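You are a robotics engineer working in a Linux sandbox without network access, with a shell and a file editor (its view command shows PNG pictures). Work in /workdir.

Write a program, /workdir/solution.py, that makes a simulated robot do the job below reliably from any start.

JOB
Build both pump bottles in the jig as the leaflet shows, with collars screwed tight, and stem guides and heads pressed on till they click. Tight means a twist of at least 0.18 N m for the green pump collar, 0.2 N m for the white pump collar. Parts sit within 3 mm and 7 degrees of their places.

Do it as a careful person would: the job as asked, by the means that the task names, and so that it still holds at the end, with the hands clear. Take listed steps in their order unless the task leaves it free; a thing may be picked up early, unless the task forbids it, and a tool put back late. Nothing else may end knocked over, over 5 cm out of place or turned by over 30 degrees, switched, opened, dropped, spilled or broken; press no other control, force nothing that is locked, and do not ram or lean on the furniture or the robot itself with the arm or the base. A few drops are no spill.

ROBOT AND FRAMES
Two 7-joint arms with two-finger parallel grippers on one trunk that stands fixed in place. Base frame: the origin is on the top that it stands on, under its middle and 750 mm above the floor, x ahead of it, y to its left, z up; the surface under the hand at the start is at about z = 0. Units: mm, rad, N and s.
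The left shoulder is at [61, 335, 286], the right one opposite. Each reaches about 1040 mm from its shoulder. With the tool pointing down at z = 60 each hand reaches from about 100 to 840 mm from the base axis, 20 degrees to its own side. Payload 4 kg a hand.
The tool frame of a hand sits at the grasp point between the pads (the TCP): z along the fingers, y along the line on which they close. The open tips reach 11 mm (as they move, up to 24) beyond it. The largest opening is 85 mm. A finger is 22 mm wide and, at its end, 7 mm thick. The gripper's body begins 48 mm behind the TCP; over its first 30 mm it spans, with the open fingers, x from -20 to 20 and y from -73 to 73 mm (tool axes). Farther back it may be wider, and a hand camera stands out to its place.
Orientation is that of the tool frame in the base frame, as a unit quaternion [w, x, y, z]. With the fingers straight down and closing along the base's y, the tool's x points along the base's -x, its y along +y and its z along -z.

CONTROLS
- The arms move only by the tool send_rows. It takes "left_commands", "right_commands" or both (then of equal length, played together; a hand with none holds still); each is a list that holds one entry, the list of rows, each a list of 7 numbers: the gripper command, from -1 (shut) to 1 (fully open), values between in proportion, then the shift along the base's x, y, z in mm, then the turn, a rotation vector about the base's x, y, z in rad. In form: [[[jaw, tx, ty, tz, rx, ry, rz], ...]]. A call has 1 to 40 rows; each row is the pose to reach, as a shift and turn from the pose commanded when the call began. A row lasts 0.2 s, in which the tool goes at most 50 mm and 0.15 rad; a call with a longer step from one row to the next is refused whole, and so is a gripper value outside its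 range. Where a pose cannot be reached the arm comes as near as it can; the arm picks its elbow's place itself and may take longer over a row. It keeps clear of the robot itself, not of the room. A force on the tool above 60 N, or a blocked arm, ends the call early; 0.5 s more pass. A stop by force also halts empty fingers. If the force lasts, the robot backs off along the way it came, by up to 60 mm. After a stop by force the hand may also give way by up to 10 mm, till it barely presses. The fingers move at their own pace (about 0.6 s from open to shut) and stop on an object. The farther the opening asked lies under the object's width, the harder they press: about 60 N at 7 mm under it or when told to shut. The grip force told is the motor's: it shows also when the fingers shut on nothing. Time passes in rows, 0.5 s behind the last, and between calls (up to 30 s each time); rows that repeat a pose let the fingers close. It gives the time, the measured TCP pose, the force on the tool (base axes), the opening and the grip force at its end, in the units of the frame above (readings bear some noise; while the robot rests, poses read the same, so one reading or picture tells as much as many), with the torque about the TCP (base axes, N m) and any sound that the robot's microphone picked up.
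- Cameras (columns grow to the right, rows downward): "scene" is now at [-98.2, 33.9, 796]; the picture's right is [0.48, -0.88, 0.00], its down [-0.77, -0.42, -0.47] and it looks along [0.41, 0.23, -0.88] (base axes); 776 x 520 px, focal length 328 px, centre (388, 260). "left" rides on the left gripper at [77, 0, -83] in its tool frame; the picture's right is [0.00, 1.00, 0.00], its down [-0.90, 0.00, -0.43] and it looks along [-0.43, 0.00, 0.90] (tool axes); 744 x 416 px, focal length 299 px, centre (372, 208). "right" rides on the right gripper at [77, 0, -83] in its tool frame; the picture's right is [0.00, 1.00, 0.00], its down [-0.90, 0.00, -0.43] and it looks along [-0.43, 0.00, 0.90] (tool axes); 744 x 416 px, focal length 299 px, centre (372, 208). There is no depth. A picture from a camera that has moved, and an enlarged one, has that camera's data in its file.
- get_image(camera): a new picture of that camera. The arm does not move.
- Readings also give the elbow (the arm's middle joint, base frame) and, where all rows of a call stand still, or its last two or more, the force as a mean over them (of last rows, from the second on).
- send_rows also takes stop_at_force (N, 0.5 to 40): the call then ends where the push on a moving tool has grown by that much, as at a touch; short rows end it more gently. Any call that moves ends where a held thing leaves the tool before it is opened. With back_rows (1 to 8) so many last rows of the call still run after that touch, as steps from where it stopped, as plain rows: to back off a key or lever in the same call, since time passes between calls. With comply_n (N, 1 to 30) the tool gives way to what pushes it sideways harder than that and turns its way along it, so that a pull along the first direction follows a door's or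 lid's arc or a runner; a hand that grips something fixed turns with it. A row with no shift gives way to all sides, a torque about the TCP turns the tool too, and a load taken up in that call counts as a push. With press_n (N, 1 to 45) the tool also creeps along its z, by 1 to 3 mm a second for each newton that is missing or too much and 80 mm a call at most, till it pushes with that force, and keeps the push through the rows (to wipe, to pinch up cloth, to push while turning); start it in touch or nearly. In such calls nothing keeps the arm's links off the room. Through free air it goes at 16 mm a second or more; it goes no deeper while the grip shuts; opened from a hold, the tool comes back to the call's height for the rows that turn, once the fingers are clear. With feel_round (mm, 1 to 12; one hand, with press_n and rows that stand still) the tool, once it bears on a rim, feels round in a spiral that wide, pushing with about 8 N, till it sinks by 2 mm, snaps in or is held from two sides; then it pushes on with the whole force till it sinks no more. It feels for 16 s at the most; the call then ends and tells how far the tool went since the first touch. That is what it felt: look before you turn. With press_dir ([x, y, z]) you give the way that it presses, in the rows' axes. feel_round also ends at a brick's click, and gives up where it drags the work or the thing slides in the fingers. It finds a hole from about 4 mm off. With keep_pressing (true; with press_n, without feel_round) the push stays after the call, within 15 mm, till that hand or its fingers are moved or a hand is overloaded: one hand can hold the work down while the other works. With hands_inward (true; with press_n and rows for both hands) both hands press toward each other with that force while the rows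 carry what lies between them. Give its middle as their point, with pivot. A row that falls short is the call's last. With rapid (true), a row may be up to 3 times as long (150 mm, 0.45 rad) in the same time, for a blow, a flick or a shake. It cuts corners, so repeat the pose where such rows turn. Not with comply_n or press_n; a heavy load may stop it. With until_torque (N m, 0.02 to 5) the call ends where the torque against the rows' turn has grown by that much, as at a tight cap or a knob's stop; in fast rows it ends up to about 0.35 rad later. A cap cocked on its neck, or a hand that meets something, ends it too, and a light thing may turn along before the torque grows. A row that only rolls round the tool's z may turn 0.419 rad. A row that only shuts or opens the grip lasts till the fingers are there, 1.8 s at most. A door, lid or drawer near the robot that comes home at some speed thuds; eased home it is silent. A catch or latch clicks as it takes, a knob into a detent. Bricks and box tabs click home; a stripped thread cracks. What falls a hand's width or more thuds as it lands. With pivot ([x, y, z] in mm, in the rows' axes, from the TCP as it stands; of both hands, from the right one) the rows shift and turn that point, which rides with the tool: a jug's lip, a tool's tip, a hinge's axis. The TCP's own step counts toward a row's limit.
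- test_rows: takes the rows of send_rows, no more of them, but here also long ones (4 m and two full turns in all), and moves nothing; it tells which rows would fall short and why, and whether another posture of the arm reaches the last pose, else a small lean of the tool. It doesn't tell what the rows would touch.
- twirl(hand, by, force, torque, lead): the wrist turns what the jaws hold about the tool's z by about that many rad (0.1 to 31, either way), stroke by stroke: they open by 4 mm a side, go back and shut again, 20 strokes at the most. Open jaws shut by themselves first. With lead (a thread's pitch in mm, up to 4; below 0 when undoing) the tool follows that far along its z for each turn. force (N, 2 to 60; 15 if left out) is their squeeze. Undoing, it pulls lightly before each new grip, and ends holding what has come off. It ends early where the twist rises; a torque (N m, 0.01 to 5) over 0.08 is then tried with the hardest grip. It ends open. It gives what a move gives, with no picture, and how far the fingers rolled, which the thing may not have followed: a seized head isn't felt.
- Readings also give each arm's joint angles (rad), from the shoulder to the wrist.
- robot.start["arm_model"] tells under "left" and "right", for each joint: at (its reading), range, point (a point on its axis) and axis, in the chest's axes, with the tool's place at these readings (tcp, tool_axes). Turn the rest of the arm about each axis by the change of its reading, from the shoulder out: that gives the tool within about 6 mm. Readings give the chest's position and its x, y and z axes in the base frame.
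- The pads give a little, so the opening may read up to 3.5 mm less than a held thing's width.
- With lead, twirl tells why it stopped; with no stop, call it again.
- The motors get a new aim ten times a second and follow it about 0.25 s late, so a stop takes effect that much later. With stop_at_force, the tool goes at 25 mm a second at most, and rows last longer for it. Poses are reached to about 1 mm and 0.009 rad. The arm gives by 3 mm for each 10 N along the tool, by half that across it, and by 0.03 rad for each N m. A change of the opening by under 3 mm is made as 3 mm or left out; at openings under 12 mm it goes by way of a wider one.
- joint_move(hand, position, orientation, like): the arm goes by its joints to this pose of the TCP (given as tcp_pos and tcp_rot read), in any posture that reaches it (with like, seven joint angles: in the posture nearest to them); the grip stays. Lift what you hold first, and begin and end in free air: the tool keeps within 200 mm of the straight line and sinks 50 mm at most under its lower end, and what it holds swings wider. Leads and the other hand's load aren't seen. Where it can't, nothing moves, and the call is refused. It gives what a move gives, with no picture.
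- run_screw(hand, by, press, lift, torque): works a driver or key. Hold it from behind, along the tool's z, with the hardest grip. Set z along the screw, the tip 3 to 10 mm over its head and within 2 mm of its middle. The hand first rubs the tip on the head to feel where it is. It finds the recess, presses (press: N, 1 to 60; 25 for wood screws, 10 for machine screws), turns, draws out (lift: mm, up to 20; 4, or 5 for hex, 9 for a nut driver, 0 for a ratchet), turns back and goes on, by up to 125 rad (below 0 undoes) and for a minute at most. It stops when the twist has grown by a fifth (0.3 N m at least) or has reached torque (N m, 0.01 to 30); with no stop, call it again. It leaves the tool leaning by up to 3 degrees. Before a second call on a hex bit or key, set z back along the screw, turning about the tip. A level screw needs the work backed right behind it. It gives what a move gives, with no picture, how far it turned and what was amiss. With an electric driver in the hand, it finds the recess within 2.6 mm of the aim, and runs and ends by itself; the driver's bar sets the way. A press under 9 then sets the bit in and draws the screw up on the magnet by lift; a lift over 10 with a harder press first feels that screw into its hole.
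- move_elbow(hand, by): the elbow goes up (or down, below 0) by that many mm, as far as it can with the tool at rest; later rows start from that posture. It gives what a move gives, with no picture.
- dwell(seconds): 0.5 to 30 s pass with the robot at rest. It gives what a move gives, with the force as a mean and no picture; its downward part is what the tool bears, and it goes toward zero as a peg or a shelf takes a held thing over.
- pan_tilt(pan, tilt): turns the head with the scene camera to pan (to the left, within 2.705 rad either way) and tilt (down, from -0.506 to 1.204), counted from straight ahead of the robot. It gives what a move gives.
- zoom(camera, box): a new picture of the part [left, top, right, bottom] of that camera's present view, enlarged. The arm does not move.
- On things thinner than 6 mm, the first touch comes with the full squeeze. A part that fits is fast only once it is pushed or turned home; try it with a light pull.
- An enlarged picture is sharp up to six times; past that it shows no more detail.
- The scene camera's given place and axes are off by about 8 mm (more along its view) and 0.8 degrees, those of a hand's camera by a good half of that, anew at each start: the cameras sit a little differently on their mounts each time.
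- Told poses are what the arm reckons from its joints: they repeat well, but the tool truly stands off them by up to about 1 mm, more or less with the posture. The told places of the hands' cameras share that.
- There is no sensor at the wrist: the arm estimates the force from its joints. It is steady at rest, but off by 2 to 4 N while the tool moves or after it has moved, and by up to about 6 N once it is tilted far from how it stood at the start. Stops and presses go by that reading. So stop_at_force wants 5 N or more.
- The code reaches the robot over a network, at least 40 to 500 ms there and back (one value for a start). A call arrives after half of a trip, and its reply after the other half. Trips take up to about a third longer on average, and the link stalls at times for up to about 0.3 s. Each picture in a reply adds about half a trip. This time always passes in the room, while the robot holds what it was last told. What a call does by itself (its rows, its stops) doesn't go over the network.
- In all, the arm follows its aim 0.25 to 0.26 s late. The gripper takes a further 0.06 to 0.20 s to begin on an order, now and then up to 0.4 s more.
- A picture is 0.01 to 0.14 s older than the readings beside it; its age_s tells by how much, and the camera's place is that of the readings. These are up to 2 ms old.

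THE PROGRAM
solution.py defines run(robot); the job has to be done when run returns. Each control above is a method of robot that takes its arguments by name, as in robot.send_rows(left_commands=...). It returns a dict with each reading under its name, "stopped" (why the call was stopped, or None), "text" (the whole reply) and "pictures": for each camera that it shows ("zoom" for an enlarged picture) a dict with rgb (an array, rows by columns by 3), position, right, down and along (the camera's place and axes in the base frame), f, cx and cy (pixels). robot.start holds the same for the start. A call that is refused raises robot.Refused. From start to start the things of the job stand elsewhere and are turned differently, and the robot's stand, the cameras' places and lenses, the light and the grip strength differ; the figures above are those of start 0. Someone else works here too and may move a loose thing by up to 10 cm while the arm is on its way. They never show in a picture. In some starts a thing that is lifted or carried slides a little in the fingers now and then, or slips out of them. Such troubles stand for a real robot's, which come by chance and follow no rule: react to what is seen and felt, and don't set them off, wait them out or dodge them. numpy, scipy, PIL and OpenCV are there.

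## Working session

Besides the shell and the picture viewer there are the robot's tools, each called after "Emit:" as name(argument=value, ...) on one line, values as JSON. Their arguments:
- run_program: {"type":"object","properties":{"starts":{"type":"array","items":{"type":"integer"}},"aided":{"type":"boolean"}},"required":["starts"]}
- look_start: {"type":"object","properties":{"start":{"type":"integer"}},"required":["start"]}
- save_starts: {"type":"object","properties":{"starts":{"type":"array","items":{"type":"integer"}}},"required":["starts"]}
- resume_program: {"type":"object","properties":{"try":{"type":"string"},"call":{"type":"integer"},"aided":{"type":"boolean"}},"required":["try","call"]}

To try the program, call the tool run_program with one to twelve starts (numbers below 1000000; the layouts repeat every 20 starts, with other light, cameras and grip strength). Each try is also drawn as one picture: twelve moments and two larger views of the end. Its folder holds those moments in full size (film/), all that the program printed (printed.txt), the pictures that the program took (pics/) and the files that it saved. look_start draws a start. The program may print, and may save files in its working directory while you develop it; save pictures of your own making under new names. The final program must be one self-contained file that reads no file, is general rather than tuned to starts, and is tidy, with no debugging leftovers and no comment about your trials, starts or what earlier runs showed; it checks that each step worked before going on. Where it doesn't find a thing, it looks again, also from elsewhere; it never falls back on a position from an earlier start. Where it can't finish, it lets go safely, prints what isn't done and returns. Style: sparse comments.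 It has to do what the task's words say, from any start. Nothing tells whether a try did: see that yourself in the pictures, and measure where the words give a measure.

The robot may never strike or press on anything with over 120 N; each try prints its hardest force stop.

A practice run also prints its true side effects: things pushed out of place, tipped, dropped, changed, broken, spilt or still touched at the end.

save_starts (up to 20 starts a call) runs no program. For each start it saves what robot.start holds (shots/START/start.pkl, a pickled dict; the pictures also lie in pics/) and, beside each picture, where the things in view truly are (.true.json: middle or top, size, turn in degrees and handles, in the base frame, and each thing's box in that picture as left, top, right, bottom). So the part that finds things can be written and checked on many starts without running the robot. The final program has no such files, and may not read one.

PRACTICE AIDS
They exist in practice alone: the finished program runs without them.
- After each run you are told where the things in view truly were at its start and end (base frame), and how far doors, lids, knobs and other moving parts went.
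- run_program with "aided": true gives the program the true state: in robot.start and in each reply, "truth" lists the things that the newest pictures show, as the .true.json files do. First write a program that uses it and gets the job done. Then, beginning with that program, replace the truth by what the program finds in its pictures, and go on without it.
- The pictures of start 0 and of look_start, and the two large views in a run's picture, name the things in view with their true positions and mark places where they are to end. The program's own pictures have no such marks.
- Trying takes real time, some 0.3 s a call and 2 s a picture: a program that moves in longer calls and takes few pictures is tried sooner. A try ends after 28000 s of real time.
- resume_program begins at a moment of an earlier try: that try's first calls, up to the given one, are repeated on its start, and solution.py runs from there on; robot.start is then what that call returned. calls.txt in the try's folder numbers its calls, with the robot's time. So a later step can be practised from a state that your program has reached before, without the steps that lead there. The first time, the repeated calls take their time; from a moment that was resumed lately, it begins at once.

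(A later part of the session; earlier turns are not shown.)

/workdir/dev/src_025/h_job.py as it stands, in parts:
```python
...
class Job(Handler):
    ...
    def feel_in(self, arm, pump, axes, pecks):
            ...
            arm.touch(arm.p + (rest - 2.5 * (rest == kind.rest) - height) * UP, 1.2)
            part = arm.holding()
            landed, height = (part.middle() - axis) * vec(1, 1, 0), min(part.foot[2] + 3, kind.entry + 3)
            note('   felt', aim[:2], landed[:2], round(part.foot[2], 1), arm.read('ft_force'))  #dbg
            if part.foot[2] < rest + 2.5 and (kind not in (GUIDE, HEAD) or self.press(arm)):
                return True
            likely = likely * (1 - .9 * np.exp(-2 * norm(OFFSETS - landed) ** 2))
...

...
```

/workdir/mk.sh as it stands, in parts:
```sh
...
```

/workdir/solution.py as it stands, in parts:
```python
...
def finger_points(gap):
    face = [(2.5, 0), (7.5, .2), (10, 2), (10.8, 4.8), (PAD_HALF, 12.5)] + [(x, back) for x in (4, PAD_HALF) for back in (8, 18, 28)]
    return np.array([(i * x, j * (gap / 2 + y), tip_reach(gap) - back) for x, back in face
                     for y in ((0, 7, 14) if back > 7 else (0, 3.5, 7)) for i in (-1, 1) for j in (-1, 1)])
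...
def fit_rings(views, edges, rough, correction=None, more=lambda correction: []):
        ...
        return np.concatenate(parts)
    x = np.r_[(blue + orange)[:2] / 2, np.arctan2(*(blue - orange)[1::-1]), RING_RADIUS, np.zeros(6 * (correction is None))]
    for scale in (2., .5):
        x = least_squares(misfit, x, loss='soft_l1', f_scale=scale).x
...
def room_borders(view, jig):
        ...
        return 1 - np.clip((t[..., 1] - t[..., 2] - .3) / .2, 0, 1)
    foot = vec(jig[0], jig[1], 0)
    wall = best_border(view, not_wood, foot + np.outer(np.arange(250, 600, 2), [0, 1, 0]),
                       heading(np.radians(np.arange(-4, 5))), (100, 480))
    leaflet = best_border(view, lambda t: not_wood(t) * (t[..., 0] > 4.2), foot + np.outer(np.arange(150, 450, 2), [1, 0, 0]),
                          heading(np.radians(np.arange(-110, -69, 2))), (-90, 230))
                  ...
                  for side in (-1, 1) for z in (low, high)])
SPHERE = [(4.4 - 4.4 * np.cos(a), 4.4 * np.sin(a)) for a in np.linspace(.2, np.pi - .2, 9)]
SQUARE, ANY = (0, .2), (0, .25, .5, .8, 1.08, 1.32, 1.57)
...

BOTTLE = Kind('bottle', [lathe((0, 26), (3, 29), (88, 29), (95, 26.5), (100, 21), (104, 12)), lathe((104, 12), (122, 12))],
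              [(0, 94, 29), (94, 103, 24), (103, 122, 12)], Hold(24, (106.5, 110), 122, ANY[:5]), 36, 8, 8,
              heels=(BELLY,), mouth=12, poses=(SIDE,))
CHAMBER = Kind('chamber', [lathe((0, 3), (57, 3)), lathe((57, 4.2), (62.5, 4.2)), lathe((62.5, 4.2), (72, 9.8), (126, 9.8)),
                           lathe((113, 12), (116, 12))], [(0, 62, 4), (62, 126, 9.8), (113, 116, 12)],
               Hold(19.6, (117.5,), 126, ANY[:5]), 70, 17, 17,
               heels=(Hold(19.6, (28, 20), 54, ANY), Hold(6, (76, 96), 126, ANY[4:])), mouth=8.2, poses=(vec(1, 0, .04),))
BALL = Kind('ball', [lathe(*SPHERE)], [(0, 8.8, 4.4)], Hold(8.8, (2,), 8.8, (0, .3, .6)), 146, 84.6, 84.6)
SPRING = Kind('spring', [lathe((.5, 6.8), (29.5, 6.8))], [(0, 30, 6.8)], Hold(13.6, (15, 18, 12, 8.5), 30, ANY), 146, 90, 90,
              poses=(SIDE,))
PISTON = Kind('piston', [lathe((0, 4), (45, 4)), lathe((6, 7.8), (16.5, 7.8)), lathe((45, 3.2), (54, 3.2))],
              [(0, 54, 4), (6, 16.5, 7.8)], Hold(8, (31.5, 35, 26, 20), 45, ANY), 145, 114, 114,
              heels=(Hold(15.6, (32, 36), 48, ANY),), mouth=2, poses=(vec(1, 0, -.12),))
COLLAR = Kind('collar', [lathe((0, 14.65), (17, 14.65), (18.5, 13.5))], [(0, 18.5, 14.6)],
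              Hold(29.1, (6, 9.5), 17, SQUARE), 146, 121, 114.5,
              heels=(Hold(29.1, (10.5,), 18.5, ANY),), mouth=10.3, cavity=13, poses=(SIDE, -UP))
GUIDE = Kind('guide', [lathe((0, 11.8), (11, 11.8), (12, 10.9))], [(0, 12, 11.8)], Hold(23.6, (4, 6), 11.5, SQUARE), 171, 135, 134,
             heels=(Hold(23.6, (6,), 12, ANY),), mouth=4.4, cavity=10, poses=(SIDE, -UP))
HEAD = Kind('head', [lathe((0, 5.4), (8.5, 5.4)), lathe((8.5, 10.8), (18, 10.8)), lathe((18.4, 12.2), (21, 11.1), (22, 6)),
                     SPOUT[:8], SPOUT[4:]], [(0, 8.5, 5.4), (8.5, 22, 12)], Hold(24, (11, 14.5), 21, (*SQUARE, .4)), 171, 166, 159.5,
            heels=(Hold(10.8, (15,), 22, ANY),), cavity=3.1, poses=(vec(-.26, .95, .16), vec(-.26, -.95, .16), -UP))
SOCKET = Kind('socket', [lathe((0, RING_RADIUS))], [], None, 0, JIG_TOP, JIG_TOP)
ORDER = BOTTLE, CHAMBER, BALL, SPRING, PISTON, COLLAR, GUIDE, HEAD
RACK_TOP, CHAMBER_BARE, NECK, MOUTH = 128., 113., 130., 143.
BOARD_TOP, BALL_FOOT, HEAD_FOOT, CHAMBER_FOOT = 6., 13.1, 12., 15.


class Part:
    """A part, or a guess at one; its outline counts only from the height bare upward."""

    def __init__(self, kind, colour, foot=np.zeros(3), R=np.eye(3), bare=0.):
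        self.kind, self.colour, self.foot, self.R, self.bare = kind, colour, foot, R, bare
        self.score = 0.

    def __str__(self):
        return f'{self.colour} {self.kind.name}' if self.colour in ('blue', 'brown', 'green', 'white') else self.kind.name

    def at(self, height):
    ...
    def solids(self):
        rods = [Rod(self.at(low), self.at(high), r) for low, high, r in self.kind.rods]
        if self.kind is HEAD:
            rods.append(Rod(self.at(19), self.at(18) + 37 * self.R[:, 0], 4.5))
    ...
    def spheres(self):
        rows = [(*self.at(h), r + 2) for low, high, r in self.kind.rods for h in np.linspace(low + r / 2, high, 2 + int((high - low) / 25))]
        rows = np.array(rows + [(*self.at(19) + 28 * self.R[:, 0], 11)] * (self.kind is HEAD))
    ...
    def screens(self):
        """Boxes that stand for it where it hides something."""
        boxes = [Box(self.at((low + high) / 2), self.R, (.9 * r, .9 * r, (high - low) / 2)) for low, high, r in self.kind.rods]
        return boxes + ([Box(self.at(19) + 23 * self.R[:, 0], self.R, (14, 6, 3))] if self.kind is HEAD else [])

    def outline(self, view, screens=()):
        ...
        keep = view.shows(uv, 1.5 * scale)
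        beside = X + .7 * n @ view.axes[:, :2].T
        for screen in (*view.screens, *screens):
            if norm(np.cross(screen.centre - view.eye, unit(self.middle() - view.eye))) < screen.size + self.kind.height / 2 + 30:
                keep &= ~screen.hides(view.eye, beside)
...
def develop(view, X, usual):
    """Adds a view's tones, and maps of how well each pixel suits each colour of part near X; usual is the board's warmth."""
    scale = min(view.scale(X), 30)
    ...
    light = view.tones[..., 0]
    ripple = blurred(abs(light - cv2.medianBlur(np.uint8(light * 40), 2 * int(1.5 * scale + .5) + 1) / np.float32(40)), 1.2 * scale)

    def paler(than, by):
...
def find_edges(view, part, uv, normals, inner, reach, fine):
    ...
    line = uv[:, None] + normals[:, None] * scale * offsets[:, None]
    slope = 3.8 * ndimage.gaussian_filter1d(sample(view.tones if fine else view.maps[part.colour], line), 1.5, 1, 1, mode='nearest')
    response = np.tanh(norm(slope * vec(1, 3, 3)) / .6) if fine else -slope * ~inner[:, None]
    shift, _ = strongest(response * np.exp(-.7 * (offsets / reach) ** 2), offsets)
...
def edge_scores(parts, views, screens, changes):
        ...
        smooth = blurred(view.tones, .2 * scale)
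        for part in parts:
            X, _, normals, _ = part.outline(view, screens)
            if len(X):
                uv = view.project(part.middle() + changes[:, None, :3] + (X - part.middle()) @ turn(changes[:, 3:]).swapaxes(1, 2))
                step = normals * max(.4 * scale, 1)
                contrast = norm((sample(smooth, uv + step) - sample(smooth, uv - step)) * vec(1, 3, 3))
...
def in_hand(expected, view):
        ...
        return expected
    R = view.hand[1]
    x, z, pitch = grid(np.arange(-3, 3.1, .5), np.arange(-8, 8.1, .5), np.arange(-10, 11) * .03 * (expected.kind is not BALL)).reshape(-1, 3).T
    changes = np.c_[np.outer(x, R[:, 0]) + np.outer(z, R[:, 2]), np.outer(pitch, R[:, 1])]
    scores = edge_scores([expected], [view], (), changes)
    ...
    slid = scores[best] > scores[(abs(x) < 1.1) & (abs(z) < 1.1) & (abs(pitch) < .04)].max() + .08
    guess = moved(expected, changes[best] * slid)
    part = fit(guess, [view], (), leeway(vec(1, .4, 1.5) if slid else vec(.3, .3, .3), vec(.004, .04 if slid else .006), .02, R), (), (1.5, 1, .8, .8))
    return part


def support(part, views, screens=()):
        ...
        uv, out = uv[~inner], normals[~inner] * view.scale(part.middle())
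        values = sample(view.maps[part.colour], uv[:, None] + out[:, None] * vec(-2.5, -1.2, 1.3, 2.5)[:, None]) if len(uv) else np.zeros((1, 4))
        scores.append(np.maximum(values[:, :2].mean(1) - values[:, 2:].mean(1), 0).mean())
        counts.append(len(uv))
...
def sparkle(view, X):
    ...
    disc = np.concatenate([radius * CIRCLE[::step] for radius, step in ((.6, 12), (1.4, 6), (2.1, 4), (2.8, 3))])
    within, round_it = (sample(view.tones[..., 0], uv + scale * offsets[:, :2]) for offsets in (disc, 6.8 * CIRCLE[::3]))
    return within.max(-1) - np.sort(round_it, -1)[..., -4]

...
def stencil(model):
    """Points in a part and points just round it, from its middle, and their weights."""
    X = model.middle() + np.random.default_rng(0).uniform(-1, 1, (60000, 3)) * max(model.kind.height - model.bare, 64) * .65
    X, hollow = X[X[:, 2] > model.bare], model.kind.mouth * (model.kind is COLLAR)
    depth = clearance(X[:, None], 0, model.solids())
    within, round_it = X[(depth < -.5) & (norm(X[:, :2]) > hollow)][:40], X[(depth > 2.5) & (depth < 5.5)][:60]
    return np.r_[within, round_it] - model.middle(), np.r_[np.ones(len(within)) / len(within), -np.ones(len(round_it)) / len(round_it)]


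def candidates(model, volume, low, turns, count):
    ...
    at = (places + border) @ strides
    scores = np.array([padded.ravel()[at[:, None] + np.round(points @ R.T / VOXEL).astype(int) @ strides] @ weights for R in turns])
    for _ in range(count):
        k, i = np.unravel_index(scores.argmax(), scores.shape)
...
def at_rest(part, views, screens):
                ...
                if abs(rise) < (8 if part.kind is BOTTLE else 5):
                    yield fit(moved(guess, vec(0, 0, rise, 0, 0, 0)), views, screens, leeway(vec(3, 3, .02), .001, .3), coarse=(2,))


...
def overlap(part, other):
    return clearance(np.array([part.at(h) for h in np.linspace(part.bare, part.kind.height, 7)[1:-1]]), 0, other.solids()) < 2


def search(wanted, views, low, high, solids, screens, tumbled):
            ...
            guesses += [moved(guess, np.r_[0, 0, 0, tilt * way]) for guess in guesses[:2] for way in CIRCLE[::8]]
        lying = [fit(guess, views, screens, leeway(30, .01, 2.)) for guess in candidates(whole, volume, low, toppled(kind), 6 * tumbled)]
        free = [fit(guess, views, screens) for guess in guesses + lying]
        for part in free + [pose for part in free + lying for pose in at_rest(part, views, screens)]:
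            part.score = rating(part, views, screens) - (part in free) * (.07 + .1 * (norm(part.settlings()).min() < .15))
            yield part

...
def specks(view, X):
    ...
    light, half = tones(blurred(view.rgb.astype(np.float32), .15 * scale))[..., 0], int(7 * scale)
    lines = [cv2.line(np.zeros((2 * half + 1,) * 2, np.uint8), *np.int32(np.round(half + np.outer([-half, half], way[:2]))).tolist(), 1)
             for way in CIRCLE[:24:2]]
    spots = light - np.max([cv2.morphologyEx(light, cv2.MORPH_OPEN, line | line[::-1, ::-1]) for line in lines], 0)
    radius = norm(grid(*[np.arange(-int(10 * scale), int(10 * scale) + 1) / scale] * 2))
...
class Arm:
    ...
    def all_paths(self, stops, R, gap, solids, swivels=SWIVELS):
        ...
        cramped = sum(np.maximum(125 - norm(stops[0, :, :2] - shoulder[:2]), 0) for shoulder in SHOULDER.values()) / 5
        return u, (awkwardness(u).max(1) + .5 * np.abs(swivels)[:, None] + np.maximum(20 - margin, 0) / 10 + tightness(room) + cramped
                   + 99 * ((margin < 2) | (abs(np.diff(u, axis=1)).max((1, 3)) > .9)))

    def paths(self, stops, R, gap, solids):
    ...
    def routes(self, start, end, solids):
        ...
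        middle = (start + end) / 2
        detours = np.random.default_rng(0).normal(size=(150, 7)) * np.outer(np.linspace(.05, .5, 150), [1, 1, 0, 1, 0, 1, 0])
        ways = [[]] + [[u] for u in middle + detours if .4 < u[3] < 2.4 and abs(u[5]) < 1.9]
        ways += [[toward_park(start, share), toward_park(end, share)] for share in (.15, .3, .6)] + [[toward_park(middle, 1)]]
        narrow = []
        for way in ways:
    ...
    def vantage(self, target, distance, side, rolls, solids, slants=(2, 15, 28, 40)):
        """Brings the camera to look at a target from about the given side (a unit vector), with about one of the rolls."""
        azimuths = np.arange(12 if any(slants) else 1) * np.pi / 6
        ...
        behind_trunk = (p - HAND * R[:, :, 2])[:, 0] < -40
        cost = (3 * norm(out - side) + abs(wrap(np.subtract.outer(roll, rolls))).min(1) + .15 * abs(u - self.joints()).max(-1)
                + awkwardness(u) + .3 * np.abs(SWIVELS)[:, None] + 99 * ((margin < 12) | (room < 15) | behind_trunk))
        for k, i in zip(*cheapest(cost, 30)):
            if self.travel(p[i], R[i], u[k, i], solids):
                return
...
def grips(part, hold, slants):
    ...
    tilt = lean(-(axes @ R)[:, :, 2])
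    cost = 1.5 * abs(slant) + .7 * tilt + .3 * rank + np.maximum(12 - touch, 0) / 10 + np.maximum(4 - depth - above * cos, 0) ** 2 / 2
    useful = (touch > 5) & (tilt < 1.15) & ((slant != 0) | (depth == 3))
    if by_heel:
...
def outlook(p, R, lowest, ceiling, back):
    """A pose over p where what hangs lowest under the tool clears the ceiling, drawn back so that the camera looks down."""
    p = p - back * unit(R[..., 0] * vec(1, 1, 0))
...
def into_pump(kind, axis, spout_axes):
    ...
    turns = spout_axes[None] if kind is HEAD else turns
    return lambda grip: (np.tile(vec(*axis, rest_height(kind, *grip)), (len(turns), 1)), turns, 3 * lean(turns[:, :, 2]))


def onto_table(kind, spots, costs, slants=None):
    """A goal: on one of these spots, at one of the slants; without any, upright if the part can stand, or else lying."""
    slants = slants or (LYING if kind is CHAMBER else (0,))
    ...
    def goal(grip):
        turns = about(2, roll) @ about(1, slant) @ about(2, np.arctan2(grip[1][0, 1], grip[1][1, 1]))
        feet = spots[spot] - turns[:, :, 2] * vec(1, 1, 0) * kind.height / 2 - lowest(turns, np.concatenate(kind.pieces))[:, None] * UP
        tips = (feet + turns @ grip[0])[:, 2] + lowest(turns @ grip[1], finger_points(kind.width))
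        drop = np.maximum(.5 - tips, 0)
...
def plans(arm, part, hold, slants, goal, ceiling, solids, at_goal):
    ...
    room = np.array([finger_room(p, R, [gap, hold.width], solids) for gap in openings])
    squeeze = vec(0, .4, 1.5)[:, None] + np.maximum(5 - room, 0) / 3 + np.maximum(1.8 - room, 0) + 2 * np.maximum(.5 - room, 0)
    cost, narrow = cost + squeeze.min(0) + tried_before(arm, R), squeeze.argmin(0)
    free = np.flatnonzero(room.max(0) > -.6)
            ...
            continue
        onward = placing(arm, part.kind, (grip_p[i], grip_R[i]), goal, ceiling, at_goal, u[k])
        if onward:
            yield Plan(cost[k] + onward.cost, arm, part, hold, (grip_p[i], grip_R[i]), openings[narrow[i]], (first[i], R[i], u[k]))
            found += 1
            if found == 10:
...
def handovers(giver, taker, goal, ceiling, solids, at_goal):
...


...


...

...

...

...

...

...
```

```bash
cd /workdir; rm -rf dev/src_038a; cp -r src dev/src_038a; cat > tmp/wrap38.py <<'EOF'
from tmp.p1 import sub, between
A,B,C,D,E,F,G,H=['src/'+n+'.py' for n in 'a_geom b_view c_parts d_fit e_arm f_plan g_room h_job'.split()]
sub(A,'''    face = [(2.5, 0), (7.5, .2), (10, 2), (10.8, 4.8), (PAD_HALF, 12.5)] + [(x, back) for x in (4, PAD_HALF) for back in (8, 18, 28)]
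''','''    face = [(2.5, 0), (7.5, .2), (10, 2), (10.8, 4.8), (PAD_HALF, 12.5), *product((4, PAD_HALF), (8, 18, 28))]
''')
sub(B,'''    x = np.r_[(blue + orange)[:2] / 2, np.arctan2(*(blue - orange)[1::-1]), RING_RADIUS, np.zeros(6 * (correction is None))]
''','''    azimuth = np.arctan2(*(blue - orange)[1::-1])
    x = np.r_[(blue + orange)[:2] / 2, azimuth, RING_RADIUS, np.zeros(6 * (correction is None))]
''')
sub(B,'''    foot = vec(jig[0], jig[1], 0)
''','''
    def paper(t):
        return not_wood(t) * (t[..., 0] > 4.2)
    foot = vec(jig[0], jig[1], 0)
''')
sub(B,'lambda t: not_wood(t) * (t[..., 0] > 4.2), foot','paper, foot')
between(C,'SPOUT = ','SPHERE = ','''SPOUT_SECTIONS = (8, 8.3, 18.5, 21), (17, 5.3, 18, 21.5), (36.8, 2.5, 17.2, 20)
SPOUT = np.array([(x, side * y, z) for x, y, low, high in SPOUT_SECTIONS for side in (-1, 1) for z in (low, high)])
''')
between(C,'BOTTLE = Kind','SOCKET = Kind','''BOTTLE = Kind(
    'bottle', [lathe((0, 26), (3, 29), (88, 29), (95, 26.5), (100, 21), (104, 12)), lathe((104, 12), (122, 12))],
    [(0, 94, 29), (94, 103, 24), (103, 122, 12)], Hold(24, (106.5, 110), 122, ANY[:5]), 36, 8, 8,
    heels=(BELLY,), mouth=12, poses=(SIDE,))
CHAMBER = Kind(
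    'chamber', [lathe((0, 3), (57, 3)), lathe((57, 4.2), (62.5, 4.2)), lathe((62.5, 4.2), (72, 9.8), (126, 9.8)),
                lathe((113, 12), (116, 12))],
    [(0, 62, 4), (62, 126, 9.8), (113, 116, 12)], Hold(19.6, (117.5,), 126, ANY[:5]), 70, 17, 17,
    heels=(Hold(19.6, (28, 20), 54, ANY), Hold(6, (76, 96), 126, ANY[4:])), mouth=8.2, poses=(vec(1, 0, .04),))
BALL = Kind(
    'ball', [lathe(*SPHERE)],
    [(0, 8.8, 4.4)], Hold(8.8, (2,), 8.8, (0, .3, .6)), 146, 84.6, 84.6)
SPRING = Kind(
    'spring', [lathe((.5, 6.8), (29.5, 6.8))],
    [(0, 30, 6.8)], Hold(13.6, (15, 18, 12, 8.5), 30, ANY), 146, 90, 90,
    poses=(SIDE,))
PISTON = Kind(
    'piston', [lathe((0, 4), (45, 4)), lathe((6, 7.8), (16.5, 7.8)), lathe((45, 3.2), (54, 3.2))],
    [(0, 54, 4), (6, 16.5, 7.8)], Hold(8, (31.5, 35, 26, 20), 45, ANY), 145, 114, 114,
    heels=(Hold(15.6, (32, 36), 48, ANY),), mouth=2, poses=(vec(1, 0, -.12),))
COLLAR = Kind(
    'collar', [lathe((0, 14.65), (17, 14.65), (18.5, 13.5))],
    [(0, 18.5, 14.6)], Hold(29.1, (6, 9.5), 17, SQUARE), 146, 121, 114.5,
    heels=(Hold(29.1, (10.5,), 18.5, ANY),), mouth=10.3, cavity=13, poses=(SIDE, -UP))
GUIDE = Kind(
    'guide', [lathe((0, 11.8), (11, 11.8), (12, 10.9))],
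    [(0, 12, 11.8)], Hold(23.6, (4, 6), 11.5, SQUARE), 171, 135, 134,
    heels=(Hold(23.6, (6,), 12, ANY),), mouth=4.4, cavity=10, poses=(SIDE, -UP))
HEAD = Kind(
    'head', [lathe((0, 5.4), (8.5, 5.4)), lathe((8.5, 10.8), (18, 10.8)), lathe((18.4, 12.2), (21, 11.1), (22, 6)),
             SPOUT[:8], SPOUT[4:]],
    [(0, 8.5, 5.4), (8.5, 22, 12)], Hold(24, (11, 14.5), 21, (*SQUARE, .4)), 171, 166, 159.5,
    heels=(Hold(10.8, (15,), 22, ANY),), cavity=3.1, poses=(vec(-.26, .95, .16), vec(-.26, -.95, .16), -UP))
''')
sub(C,'''        return f'{self.colour} {self.kind.name}' if self.colour in ('blue', 'brown', 'green', 'white') else self.kind.name
''','''        return self.kind.name if self.colour in ('cream', 'steel') else f'{self.colour} {self.kind.name}'
''')
sub(C,'''for low, high, r in self.kind.rods for h in np''','''for low, high, r in self.kind.rods
                for h in np''')
sub(C,'''(high - low) / 2)) for low, high, r in self.kind.rods]''','''(high - low) / 2))
                 for low, high, r in self.kind.rods]''')
sub(C,'''        beside = X + .7 * n @ view.axes[:, :2].T
''','''        beside, sight = X + .7 * n @ view.axes[:, :2].T, unit(self.middle() - view.eye)
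''')
sub(C,'screen.centre - view.eye, unit(self.middle() - view.eye)))','screen.centre - view.eye, sight))')
sub(D,'''"""Adds a view's tones, and maps of how well each pixel suits each colour of part near X; usual is the board's warmth."""''',
'''"""Adds a view's tones, and maps of how well each pixel suits each colour near X; usual is the board's warmth."""''')
sub(D,'''    ripple = blurred(abs(light - cv2.medianBlur(np.uint8(light * 40), 2 * int(1.5 * scale + .5) + 1) / np.float32(40)), 1.2 * scale)
''','''    even = cv2.medianBlur(np.uint8(light * 40), 2 * int(1.5 * scale + .5) + 1) / np.float32(40)
    ripple = blurred(abs(light - even), 1.2 * scale)
''')
sub(D,'''    slope = 3.8 * ndimage.gaussian_filter1d(sample(view.tones if fine else view.maps[part.colour], line), 1.5, 1, 1, mode='nearest')
''','''    profile = sample(view.tones if fine else view.maps[part.colour], line)
    slope = 3.8 * ndimage.gaussian_filter1d(profile, 1.5, 1, 1, mode='nearest')
''')
sub(D,'''                uv = view.project(part.middle() + changes[:, None, :3] + (X - part.middle()) @ turn(changes[:, 3:]).swapaxes(1, 2))
''','''                turned = (X - part.middle()) @ turn(changes[:, 3:]).swapaxes(1, 2)
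                uv = view.project(part.middle() + changes[:, None, :3] + turned)
''')
sub(D,'''    R = view.hand[1]
    x, z, pitch = grid(np.arange(-3, 3.1, .5), np.arange(-8, 8.1, .5), np.arange(-10, 11) * .03 * (expected.kind is not BALL)).reshape(-1, 3).T
''','''    R, pitches = view.hand[1], np.arange(-10, 11) * .03 * (expected.kind is not BALL)
    x, z, pitch = grid(np.arange(-3, 3.1, .5), np.arange(-8, 8.1, .5), pitches).reshape(-1, 3).T
''')
sub(D,'''    guess = moved(expected, changes[best] * slid)
    part = fit(guess, [view], (), leeway(vec(1, .4, 1.5) if slid else vec(.3, .3, .3), vec(.004, .04 if slid else .006), .02, R), (), (1.5, 1, .8, .8))
    note('   in hand', slid, np.r_[x[best], z[best], pitch[best]], round(scores[best], 2), difference(part, expected) @ np.kron(np.eye(2), R))  #dbg
    return part
''','''    stiffness = leeway(vec(1, .4, 1.5) if slid else vec(.3, .3, .3), vec(.004, .04 if slid else .006), .02, R)
    note('   in hand', slid, np.r_[x[best], z[best], pitch[best]], round(scores[best], 2))  #dbg
    return fit(moved(expected, changes[best] * slid), [view], (), stiffness, (), (1.5, 1, .8, .8))
''')
sub(D,'''        values = sample(view.maps[part.colour], uv[:, None] + out[:, None] * vec(-2.5, -1.2, 1.3, 2.5)[:, None]) if len(uv) else np.zeros((1, 4))
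''','''        across = uv[:, None] + out[:, None] * vec(-2.5, -1.2, 1.3, 2.5)[:, None]
        values = sample(view.maps[part.colour], across) if len(uv) else np.zeros((1, 4))
''')
sub(D,'''    within, round_it = (sample(view.tones[..., 0], uv + scale * offsets[:, :2]) for offsets in (disc, 6.8 * CIRCLE[::3]))
''','''    within, round_it = (sample(view.tones[..., 0], uv + scale * spots[:, :2]) for spots in (disc, 6.8 * CIRCLE[::3]))
''')
sub(D,'''    X = model.middle() + np.random.default_rng(0).uniform(-1, 1, (60000, 3)) * max(model.kind.height - model.bare, 64) * .65
''','''    size = max(model.kind.height - model.bare, 64)
    X = model.middle() + np.random.default_rng(0).uniform(-1, 1, (60000, 3)) * size * .65
''')
sub(D,'''    return np.r_[within, round_it] - model.middle(), np.r_[np.ones(len(within)) / len(within), -np.ones(len(round_it)) / len(round_it)]
''','''    weights = np.r_[np.ones(len(within)) / len(within), -np.ones(len(round_it)) / len(round_it)]
    return np.r_[within, round_it] - model.middle(), weights
''')
sub(D,'''    scores = np.array([padded.ravel()[at[:, None] + np.round(points @ R.T / VOXEL).astype(int) @ strides] @ weights for R in turns])
''','''    steps = [np.round(points @ R.T / VOXEL).astype(int) @ strides for R in turns]
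    scores = np.array([padded.ravel()[at[:, None] + step] @ weights for step in steps])
''')
sub(D,'''                    yield fit(moved(guess, vec(0, 0, rise, 0, 0, 0)), views, screens, leeway(vec(3, 3, .02), .001, .3), coarse=(2,))
''','''                    resting = moved(guess, vec(0, 0, rise, 0, 0, 0))
                    yield fit(resting, views, screens, leeway(vec(3, 3, .02), .001, .3), coarse=(2,))
''')
sub(D,'''    return clearance(np.array([part.at(h) for h in np.linspace(part.bare, part.kind.height, 7)[1:-1]]), 0, other.solids()) < 2
''','''    core = np.array([part.at(h) for h in np.linspace(part.bare, part.kind.height, 7)[1:-1]])
    return clearance(core, 0, other.solids()) < 2
''')
sub(D,'''leeway(30, .01, 2.)) for guess in candidates(''','''leeway(30, .01, 2.))
                 for guess in candidates(''')
sub(D,'''            part.score = rating(part, views, screens) - (part in free) * (.07 + .1 * (norm(part.settlings()).min() < .15))
''','''            doubt = (part in free) * (.07 + .1 * (norm(part.settlings()).min() < .15))
            part.score = rating(part, views, screens) - doubt
''')
sub(D,'''    lines = [cv2.line(np.zeros((2 * half + 1,) * 2, np.uint8), *np.int32(np.round(half + np.outer([-half, half], way[:2]))).tolist(), 1)
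             for way in CIRCLE[:24:2]]
''','''    ends = [np.int32(np.round(half + np.outer([-half, half], way[:2]))).tolist() for way in CIRCLE[:24:2]]
    lines = [cv2.line(np.zeros((2 * half + 1,) * 2, np.uint8), a, b, 1) for a, b in ends]
''')
sub(E,'''        return u, (awkwardness(u).max(1) + .5 * np.abs(swivels)[:, None] + np.maximum(20 - margin, 0) / 10 + tightness(room) + cramped
                   + 99 * ((margin < 2) | (abs(np.diff(u, axis=1)).max((1, 3)) > .9)))
''','''        return u, (awkwardness(u).max(1) + .5 * np.abs(swivels)[:, None] + np.maximum(20 - margin, 0) / 10
                   + tightness(room) + cramped + 99 * ((margin < 2) | (abs(np.diff(u, axis=1)).max((1, 3)) > .9)))
''')
sub(E,'''        detours = np.random.default_rng(0).normal(size=(150, 7)) * np.outer(np.linspace(.05, .5, 150), [1, 1, 0, 1, 0, 1, 0])
''','''        spreads = np.outer(np.linspace(.05, .5, 150), [1, 1, 0, 1, 0, 1, 0])
        detours = np.random.default_rng(0).normal(size=spreads.shape) * spreads
''')
sub(E,''' for share in (.15, .3, .6)] + [[toward_park(middle, 1)]]''',''' for share in (.15, .3, .6)]
        ways += [[toward_park(middle, 1)]]''')
sub(E,'''"""Brings the camera to look at a target from about the given side (a unit vector), with about one of the rolls."""''',
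'''"""Brings the camera to look at a target from about the given side, with about one of the rolls."""''')
sub(E,'''        cost = (3 * norm(out - side) + abs(wrap(np.subtract.outer(roll, rolls))).min(1) + .15 * abs(u - self.joints()).max(-1)
                + awkwardness(u) + .3 * np.abs(SWIVELS)[:, None] + 99 * ((margin < 12) | (room < 15) | behind_trunk))
''','''        cost = (3 * norm(out - side) + abs(wrap(np.subtract.outer(roll, rolls))).min(1)
                + .15 * abs(u - self.joints()).max(-1) + awkwardness(u) + .3 * np.abs(SWIVELS)[:, None]
                + 99 * ((margin < 12) | (room < 15) | behind_trunk))
''')
sub(F,'''    cost = 1.5 * abs(slant) + .7 * tilt + .3 * rank + np.maximum(12 - touch, 0) / 10 + np.maximum(4 - depth - above * cos, 0) ** 2 / 2
''','''    cost = (1.5 * abs(slant) + .7 * tilt + .3 * rank + np.maximum(12 - touch, 0) / 10
            + np.maximum(4 - depth - above * cos, 0) ** 2 / 2)
''')
sub(F,'''"""A pose over p where what hangs lowest under the tool clears the ceiling, drawn back so that the camera looks down."""''',
'''"""A place over p where all that hangs under the tool clears the ceiling, drawn back for the camera's sake."""''')
sub(F,'''    return lambda grip: (np.tile(vec(*axis, rest_height(kind, *grip)), (len(turns), 1)), turns, 3 * lean(turns[:, :, 2]))
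''','''    costs = 3 * lean(turns[:, :, 2])
    return lambda grip: (np.tile(vec(*axis, rest_height(kind, *grip)), (len(turns), 1)), turns, costs)
''')
sub(F,'''"""A goal: on one of these spots, at one of the slants; without any, upright if the part can stand, or else lying."""''',
'''"""A goal: on one of these spots, at one of the slants; without any, standing if the part can, or else lying."""''')
sub(F,'''        feet = spots[spot] - turns[:, :, 2] * vec(1, 1, 0) * kind.height / 2 - lowest(turns, np.concatenate(kind.pieces))[:, None] * UP
''','''        bottom = lowest(turns, np.concatenate(kind.pieces))
        feet = spots[spot] - turns[:, :, 2] * vec(1, 1, 0) * kind.height / 2 - bottom[:, None] * UP
''')
sub(F,'''    squeeze = vec(0, .4, 1.5)[:, None] + np.maximum(5 - room, 0) / 3 + np.maximum(1.8 - room, 0) + 2 * np.maximum(.5 - room, 0)
''','''    squeeze = (vec(0, .4, 1.5)[:, None] + np.maximum(5 - room, 0) / 3 + np.maximum(1.8 - room, 0)
               + 2 * np.maximum(.5 - room, 0))
''')
sub(F,'''        onward = placing(arm, part.kind, (grip_p[i], grip_R[i]), goal, ceiling, at_goal, u[k])
        if onward:
            yield Plan(cost[k] + onward.cost, arm, part, hold, (grip_p[i], grip_R[i]), openings[narrow[i]], (first[i], R[i], u[k]))
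''','''        grip = grip_p[i], grip_R[i]
        onward = placing(arm, part.kind, grip, goal, ceiling, at_goal, u[k])
        if onward:
            yield Plan(cost[k] + onward.cost, arm, part, hold, grip, openings[narrow[i]], (first[i], R[i], u[k]))
''')
sub(F,'''"""Ways to pass a part on toward a goal: the cost, where the giver offers it, where the taker starts, and its grip."""''',
'''"""Ways to pass a part on toward a goal: the cost, where it is offered, where the taker starts, and its grip."""''')
sub(F,'''            cost = cost + offer_cost + tightness((norm(X[:, :, None] - centres[:, None]) - radii[:, None] - sizes).min((1, 2)) - 10)
''','''            between = (norm(X[:, :, None] - centres[:, None]) - radii[:, None] - sizes).min((1, 2))
            cost = cost + offer_cost + tightness(between - 10)
''')
sub(F,'''                yield (grip_cost[i] + cost[j] + (onward.cost if onward else 20), (offer_p[j], offer_R[j], offer_u[-1, j]),
                       (p[j] - APART * R[j, :, 2], R[j], u[0, j]), grip)
''','''                yield (grip_cost[i] + cost[j] + (onward.cost if onward else 20),
                       (offer_p[j], offer_R[j], offer_u[-1, j]), (p[j] - APART * R[j, :, 2], R[j], u[0, j]), grip)
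''')
sub(F,'''        aside = np.repeat(offsets, len(R))
        p, turns = np.tile(p, (len(offsets), 1)) + np.outer(aside * min(part.kind.width / 2, 7), across), np.tile(R, (len(offsets), 1, 1))
''','''        aside, turns = np.repeat(offsets, len(R)), np.tile(R, (len(offsets), 1, 1))
        p = np.tile(p, (len(offsets), 1)) + np.outer(aside * min(part.kind.width / 2, 7), across)
''')
sub(F,'''    hold_p = vec(*axis, 58) - 9 * hold_R[:, :, 2]
''','''    hold_p, turn_p = vec(*axis, 58) - 9 * hold_R[:, :, 2], wrench_place(axis, COLLAR.seat, turn_R)
''')
sub(F,'descents(turner, wrench_place(axis, COLLAR.seat, turn_R), turn_R,','descents(turner, turn_p, turn_R,')
between(G,"    'clutter': [","\n\nclass Pump","""    'clutter': [((-45, -1400, 0), (900, -440, 20)), ((-45, -1400, 0), (900, -450, 75)),
                ((80, -1400, 0), (900, -468, 135)), ((340, -1400, 0), (900, -430, 270)),
                ((-110, -1400, 0), (900, -700, 270))]}
""")
sub(G,'''                sockets, correction, misfit = fit_rings(views[-4:], edges[-4:], rough, more=pad_misfit(arm.first_view, arm.first_gap))
''','''                pads = pad_misfit(arm.first_view, arm.first_gap)
                sockets, correction, misfit = fit_rings(views[-4:], edges[-4:], rough, more=pads)
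''')
sub(G,'''            sockets, _, misfit = fit_rings([view], [[ring_edge(view, centre) for centre in rough]], rough, arm.correction)
''','''            edges = [ring_edge(view, centre) for centre in rough]
            sockets, _, misfit = fit_rings([view], [edges], rough, arm.correction)
''')
sub(G,'''        for azimuth in np.radians([-45, 45, 135, -135]):
            arm.vantage(centre, max(2.6 * half[1], 230) + centre[2] / 2, unit(UP''','''        distance = max(2.6 * half[1], 230) + centre[2] / 2
        for azimuth in np.radians([-45, 45, 135, -135]):
            arm.vantage(centre, distance, unit(UP''')
sub(G,'''        top = middle + grid(*[np.arange(10 - half, half - 9, 4) for half in BOARD_HALF], [BOARD_TOP]).reshape(-1, 3) @ axes.T
''','''        spans = [np.arange(10 - half, half - 9, 4) for half in BOARD_HALF]
        top = middle + grid(*spans, [BOARD_TOP]).reshape(-1, 3) @ axes.T
''')
sub(G,'''        low, high = vec(*centre[:2] - PATCH - 45, 1), vec(*centre[:2] + PATCH + 45, 200 if tumbled else 146 if tall else 64)
''','''        height = 200 if tumbled else 146 if tall else 64
        low, high = vec(*centre[:2] - PATCH - 45, 1), vec(*centre[:2] + PATCH + 45, height)
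''')
sub(G,'''            wanted = str(part) in map(str, self.missing(part.kind))
            if wanted and part.score > .45 and not any(''','''            wanted = part.score > .45 and str(part) in map(str, self.missing(part.kind))
            if wanted and not any(''')
sub(G,'''        X = vec(*centre[:2], BALL.height / 2) + grid(*[np.arange(-half, half, 1.5) for half in PATCH + 60], [0]).reshape(-1, 3)
''','''        spans = [np.arange(-half, half, 1.5) for half in PATCH + 60]
        X = vec(*centre[:2], BALL.height / 2) + grid(*spans, [0]).reshape(-1, 3)
''')
sub(G,'''        X = X[clearance(X[:, None], 0, self.bounds() + self.fittings['parts board'] + self.fittings.get('pegs', [])) > 2.5]
''','''        solids = self.bounds() + self.fittings['parts board'] + self.fittings.get('pegs', [])
        X = X[clearance(X[:, None], 0, solids) > 2.5]
''')
sub(G,'''        lines = [self.jig + grid([-50, 50], [-90, 90], heights).reshape(-1, 3) @ self.jig_axes.T for heights in ([JIG_TOP], [0, JIG_TOP])]
''','''        lines = [self.on_jig([-50, 50], [-90, 90], heights) for heights in ([JIG_TOP], [0, JIG_TOP])]
''')
sub(G,'''        places = self.jig + grid(np.arange(-50, 51, 2), np.arange(-90, 91, 2), [JIG_TOP]).reshape(-1, 3) @ self.jig_axes.T
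        found = [refined(guess, views, screens) for guess in outlined(model, blanks, places[cdist(places, self.sockets).min(1) > 32], 8)]
''','''        places = self.on_jig(np.arange(-50, 51, 2), np.arange(-90, 91, 2), [JIG_TOP])
        places = places[cdist(places, self.sockets).min(1) > 32]
        found = [refined(guess, views, screens) for guess in outlined(model, blanks, places, 8)]
''')
sub(G,'arm.look(self.jig + grid([-65, 65], [-105, 105], [JIG_TOP]).reshape(-1, 3) @ self.jig_axes.T)','arm.look(self.on_jig([-65, 65], [-105, 105], [JIG_TOP]))')
sub(G,'bare = sockets.mean(0) + grid([-44, -40, 40, 44], [-6, 0, 6], [0]).reshape(-1, 3) @ self.jig_axes.T','bare = self.on_jig([-44, -40, 40, 44], [-6, 0, 6], [JIG_TOP])')
sub(G,'''    def find_jig(self):''','''    def on_jig(self, *spans):
        """A grid of points, given in the jig's frame."""
        return self.jig + grid(*spans).reshape(-1, 3) @ self.jig_axes.T

    def find_jig(self):''')
sub(G,'''        usual, opposite = self.jig + ([TALL_PARTS, SMALL_PARTS] if kind in (BOTTLE, CHAMBER) else [SMALL_PARTS, TALL_PARTS])
''','''        sides = [TALL_PARTS, SMALL_PARTS] if kind in (BOTTLE, CHAMBER) else [SMALL_PARTS, TALL_PARTS]
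        usual, opposite = self.jig + sides
''')
sub(H,'''                plan.cost += 4 + norm(SHOULDER[self.other(arm).side][:2] - pump.axis) / 300 + 2 * part.kind.heels.index(heel)
''','''                stretch = norm(SHOULDER[self.other(arm).side][:2] - pump.axis)
                plan.cost += 4 + stretch / 300 + 2 * part.kind.heels.index(heel)
''')
sub(H,'''"""Carries the held part to where the camera overlooks the first goal it can reach; returns how it is to be put there."""''',
'''"""Carries the held part over the first goal that it can reach; returns how it is to be put there."""''')
sub(H,'''        if arm.holding().foot[2] > way.foot[2] + 8:
            self.fittings.setdefault('unknown', []).append(Rod(arm.holding().middle() * vec(1, 1, 0), arm.holding().foot, 20))
            raise Trouble(f'something lies under the {arm.held}')
''','''        part = arm.holding()
        if part.foot[2] > way.foot[2] + 8:
            self.fittings.setdefault('unknown', []).append(Rod(part.middle() * vec(1, 1, 0), part.foot, 20))
            raise Trouble(f'something lies under the {part}')
''')
sub(H,'''"""Moves one of the parts to open ground, pushing it if it cannot be gripped; returns whether there was a way."""''',
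'''"""Moves one of the parts to open ground, pushing it if it cannot be gripped; returns whether it could."""''')
sub(H,'''for part in parts for plan in self.options(part, ANY, onto''','''for part in parts
                   for plan in self.options(part, ANY, onto''')
sub(H,'''for part in parts for arm in self.arms for option in shoves(''','''for part, arm in product(parts, self.arms)
                   for option in shoves(''')
sub(H,'''        apart = {other: clearance(other.points(), 0, part.solids(), 60.) for other in self.loose if other.kind is not part.kind}
''','''        others = [other for other in self.loose if other.kind is not part.kind]
        apart = {other: clearance(other.points(), 0, part.solids(), 60.) for other in others}
''')
sub(H,'''"""Lets go of a chamber that has caught in the neck, and takes it again unless it falls home; returns whether it did."""''',
'''"""Lets go of a chamber caught in the neck; returns whether it falls home, and takes it again if not."""''')
sub(H,'''"""Presses the held part on, with a fresh grip if it has slid; returns False for a head that has missed its stem."""''',
'''"""Presses the held part on, gripping anew if it slides; returns False for a head that has missed its stem."""''')
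sub(H,'''"""Picks up a suitable part, first moving it or its neighbours where it cannot be gripped as it lies; returns the arm."""''',
'''"""Picks up a suitable part, first moving it or its neighbours if it has to; returns the arm."""''')
sub(H,'''            if self.promising(options) or not any(self.rearrange(group) for group in [parts, *self.neighbours(parts[0])]):
''','''            if self.promising(options) or not any(map(self.rearrange, [parts, *self.neighbours(parts[0])])):
''')
sub(H,'''                near = [part for part in self.loose if part.kind is kind and norm(self.sockets - part.middle()).min() < 130]
                if not self.rearrange([part for part in near if self.crowded(part)]):
''','''                near = [part for part in self.loose if norm(self.sockets - part.middle()).min() < 130]
                if not self.rearrange([part for part in near if part.kind is kind and self.crowded(part)]):
''')
sub(H,'''for arm in self.arms for option in screwings(''','''for arm in self.arms
                   for option in screwings(''')
sub(H,'''            reply = arm.rows(np.c_[path - path[0], -np.outer(rolls, UP)][1:], press_n=7, press_dir=[0, 0, -1], until_torque=.3)
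''','''            stroke = np.c_[path - path[0], -np.outer(rolls, UP)][1:]
            reply = arm.rows(stroke, press_n=7, press_dir=[0, 0, -1], until_torque=.3)
''')
sub(H,'''            undone = [kind.name for kind in ORDER if kind not in pump.parts] + ['tightening the collar'] * (not pump.tight)
''','''            undone = [kind.name for kind in ORDER if kind not in pump.parts]
            undone += [] if pump.tight else ['tightening the collar']
''')
EOF
python3 -m tmp.wrap38 && sh mk.sh && awk 'length>120 {print FILENAME":"NR":"$0}' solution.py; cat tmp/dry.py; cat tmp/rp.py | head -60
```

```text
2409 lines
from tmp.rp import *
import tmp.rp as m
from tmp.sim import Dry
def cached(s):
    c=pickle.load(open(f'tmp/scene{s}.pkl','rb')); j=Job(Dry(s%20)); j.set_jig(c['sockets'])
    def mk(t,d):
        o=object.__new__(getattr(m,t)); o.__dict__.update(d); return o
    j.fittings={k:[mk(*x) for x in v] for k,v in c['fit'].items()}
    j.loose=[Part(KINDS[k],*a) for k,*a in c['loose']]
    j.pumps=[Pump(g,t,k) for (g,t),k in zip(COLOURS,j.sockets)]
    return j
class DJ(Job):
    def take(j,options):
        plan=min(options,key=lambda p:p.cost); a=plan.arm; j.make_way(a); j.go(a,*plan.start); j.forget(plan.part,True)
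        a.held=plan.part.carried(np.zeros(3),np.eye(3)); a.held.foot,a.held.R=-plan.grip[1].T@plan.grip[0],plan.grip[1].T; a.hold=plan.hold; a.readings[a.side+'_finger_gap']=plan.hold.width
        j.o.append(f"{plan.part.kind.name[:2]}{a.side[0].upper()} {plan.cost:.1f} s{lean(-plan.grip[1][:,2]):.1f}"+('n' if plan.opening<plan.hold.width+10 else '')+' HEEL'*(plan.hold in plan.part.kind.heels)); return a
    def set_down(j,a):
        w=j.bring(a,[onto_table(a.held.kind,*j.free_spots(a.p))]); j.loose.append(Part(a.held.kind,a.held.colour,w.foot,w.axes)); a.held=None; j.o[-1]+=f' ASIDE{w.foot[:2].round()}'
    def hand_over(j,giver,pump):
        taker,kind=j.other(giver),giver.held.kind; j.make_way(giver); t=time.time()
        options=list(handovers(giver,taker,into_pump(kind,pump.axis,j.spout_axes),j.ceiling(),j.solids(),j.solids(None,pump.parts.values())))
        if not options: raise Trouble('no handover')
        cost,offer,start,grip=min(options,key=lambda o:o[0]); j.o[-1]+=f' PASS {cost:.1f} s{lean(-grip[1][:,2]):.1f} ang{np.arccos(offer[1][:,2]@start[1][:,2]):.1f} n{len(options)} {time.time()-t:.0f}s'
        j.go(giver,*offer); taker.readings[taker.side+'_finger_gap']=kind.width+13; j.go(taker,*start); j.last=(offer,start,grip)
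        taker.held=Part(kind,giver.held.colour,-grip[1].T@grip[0],grip[1].T); taker.hold=kind.hold; giver.held=None
        giver.p=giver.p-APART*giver.R[:,2]
        for a,p,R in ((giver,giver.p,giver.R),(taker,start[0]+APART*start[1][:,2],start[1])):
            a.jump(p,R,inverse(a.side,p[None],R[None],0.)[0][0])
        return taker
    def shove(j,options):
        cost,a,part,start,p,L=min(options,key=lambda o:o[0]); j.make_way(a); j.go(a,*start); part.foot=part.foot+L-5*unit(L); part.foot[2]-=(part.lowest()>25)*32*(clearance(part.middle()[None]*vec(1,1,0)+UP,0,j.fittings['jig'])>0); j.o.append(f'SHOVE{a.side[0]} {cost:.1f} {L[:2].round()} y{abs(unit(L)@start[1][:,1]):.1f} s{lean(-start[1][:,2]):.1f}')
    def put_in(j,a,pump):
        k=a.held.kind; j.bring(a,[into_pump(k,pump.axis,j.spout_axes)],pump.parts.values()); a.held=None; pump.parts[k]=pump.fitted(k,j.spout_axes)
        if k in (BALL,SPRING):
            try: a.vantage(vec(*pump.axis,MOUTH),190,UP,ALL_ROUND,j.solids(a),[0])
            except Trouble: j.o[-1]+=' NOBORE'
if __name__=='__main__':
  for s in map(int,sys.argv[1:]):
    m.note=lambda *a:None
    j=cached(s); j.__class__=DJ; j.o=[]; t=time.time()
    try:
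        j.tidy(); j.o.append('tidied %d'%(time.time()-t))
        for kind in ORDER:
            for pump in j.pumps:
                a=j.fetch(kind,pump); j.put_in(j.hand_over(a,pump) if a.hold in kind.heels else a,pump)
    except (Trouble,Hopeless) as e: j.o.append('!!'+str(e))
    print(s,' | '.join(j.o),round(time.time()-t),flush=True)
"""replay helpers: from tmp.rp import *"""
import pickle,glob,os,sys,time,re
import numpy as np, cv2
np.set_printoptions(precision=2,suppress=True,linewidth=220)
def note(*a): print(*a)
for _f in sorted(glob.glob('/workdir/src/?_*.py')): exec(compile(open(_f).read(),_f,'exec'))
def folder(r): return r if os.path.isdir(r) else sorted(glob.glob('/workdir/runs/'+r+'*'))[-1]
class End(Exception): pass
class Replay:
    class Refused(Exception): pass
    def __init__(s,run):
        s.dir=folder(run); s.all=pickle.load(open(s.dir+'/log.pkl','rb')); s.log=[0]
        s.files={}
        for f in glob.glob(s.dir+'/pics/*.png'):
            n,c=os.path.basename(f)[:-4].split('_'); s.files[int(n),c]=f
        s.order=sorted(k for k in s.files if k[0]>0)
        mine=[(i,c) for i,l in enumerate(s.all) if i and not isinstance(l[2],str) for c in l[2]['pictures']]
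        s.map=dict(zip(mine,s.order)); s.start=s.reply(0)
    def reply(s,i):
        r=dict(s.all[i][2]); r['pictures']={c:dict(p,rgb=cv2.imread(s.files[s.map[i,c] if i else (0,c)])[:,:,::-1].copy()) for c,p in r['pictures'].items()}
        return r
    def __getattr__(s,name):
        def g(**k):
            i=len(s.log)
            if i>=len(s.all) or s.all[i][0]!=name: raise End(f'{i} {name} {k}')
            s.log.append(0)
            if isinstance(s.all[i][2],str): raise s.Refused(s.all[i][2])
            return s.reply(i)
        return g
    def state(s,i): return next(l[2] for l in s.all[i::-1] if not isinstance(l[2],str) and 'left_tcp_pos' in l[2])
    def zooms(s): return [i for i,l in enumerate(s.all) if l[0]=='zoom']
    def view(s,i):
        r=s.reply(i); h=s.all[i][1]['camera']
        if 'arms' not in s.__dict__:
            s.arms={k:Arm(s,k,dict(s.start)) for k in SHOULDER}
            F=[[vec(*map(float,x.split())) for x in m] for m in re.findall(r'fit \[(.*?)\] \[(.*?)\] \[(.*?)\]',open(s.dir+'/out.txt').read())]
            if '/023_' in s.dir and os.path.exists('/workdir/tmp/cal.pkl'):
                c=pickle.load(open('/workdir/tmp/cal.pkl','rb'))[s.dir[-3:]]; F=[(c[k][0][:,:2],c[k][1],c[k][2]*vec(0,1,1)) for k in ('right','left')]
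            for k,f in zip(('right','left'),F): s.arms[k].correction,s.arms[k].cast=f[1:]; s.sockets=np.c_[f[0].reshape(2,2),[32,32]]
        a=s.arms[h]; a.readings=s.state(i); v=a.view(r['pictures']['zoom']); v.side=h; v.truth=r.get('truth'); v.index=i; v.state=a.readings
        return v
def montage(ims,n=3,w=560,out='/workdir/tmp/a.png'):
    a=[cv2.resize(np.ascontiguousarray(im[:,:,::-1]),(w,int(w*im.shape[0]/im.shape[1])),interpolation=cv2.INTER_AREA) for im in ims]
    h=max(x.shape[0] for x in a); a=[np.pad(x,((0,h-x.shape[0]),(0,0),(0,0))) for x in a]
    while len(a)%n: a.append(0*a[0])
    cv2.imwrite(out,np.vstack([np.hstack(a[i:i+n]) for i in range(0,len(a),n)]))
def dots(im,uv,c=(255,0,0),r=1):
    for p in np.reshape(uv,(-1,2)):
        if np.isfinite(p).all() and abs(p).max()<5000: cv2.circle(im,(int(round(p[0]*8)),int(round(p[1]*8))),r*8,c,-1,cv2.LINE_AA,3)

def truth(r):
    T={}
    for l in r.all:
        if not isinstance(l[2],str):
            for t in l[2].get('truth') or []: T[t['name'],tuple(t['centre'])]=t
    return list(T.values())
KINDS={'bottle':BOTTLE,'chamber':CHAMBER,'ball':BALL,'spring':SPRING,'piston':PISTON,'collar':COLLAR,'guide':GUIDE,'head':HEAD}
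def true_parts(T):
    out=[]
    for t in T:
```

```bash
cd /workdir; cat > tmp/same.py <<'EOF'
from tmp.rp import *
import tmp.rp as m
m.note=lambda *a:None
HEAD.hold.slants=SQUARE
def flat(k):
    out=[]
    for a in sorted(k):
        if not isinstance(k[a],str): out+=list(np.ravel(np.array(k[a],float)))
    return np.array(out)
class Chk(Replay):
    def __getattr__(s,name):
        g=Replay.__getattr__(s,name)
        def h(**k):
            i=len(s.log)
            if i<len(s.all) and s.all[i][0]==name:
                a,b=flat(k),flat(s.all[i][1])
                if a.shape!=b.shape or abs(a-b).max(initial=0)>.05:
                    s.bad.append((i,name,a.shape==b.shape and round(abs(a-b).max(),2)))
                    if len(s.bad)>25: raise End('diverged')
            return g(**k)
        return h
for r in sys.argv[1:]:
    R=Chk(r); R.bad=[]; t=time.time()
    try: run(R)
    except End as e: print('END',str(e)[:80])
    print(r,len(R.log),len(R.all),R.bad[:10],round(time.time()-t),flush=True)
EOF
(python3 -m tmp.same 036_start501 > tmp/s1.txt 2>&1 &  python3 -m tmp.same 036_start500 > tmp/s2.txt 2>&1; wait); cat tmp/s1.txt tmp/s2.txt; grep -c wobbled runs/036_start50[01]/out.txt
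```

```text
END diverged
036_start501 342 687 [(289, 'send_rows', np.float64(4.0)), (290, 'send_rows', np.float64(3.1)), (293, 'send_rows', np.float64(4.0)), (294, 'send_rows', np.float64(2.9)), (297, 'send_rows', np.float64(4.0)), (298, 'send_rows', np.float64(2.81)), (301, 'send_rows', np.float64(4.0)), (302, 'send_rows', np.float64(3.21)), (305, 'send_rows', np.float64(4.0)), (306, 'send_rows', np.float64(2.8))] 256
the right hand did not get through (it fell short)
END 173 dwell {'seconds': 0.5}
036_start500 173 707 [(169, 'joint_move', np.float64(118.9)), (170, 'zoom', np.float64(36.8)), (171, 'send_rows', np.float64(109.28)), (172, 'send_rows', False)] 224
runs/036_start500/out.txt:3
runs/036_start501/out.txt:17
```

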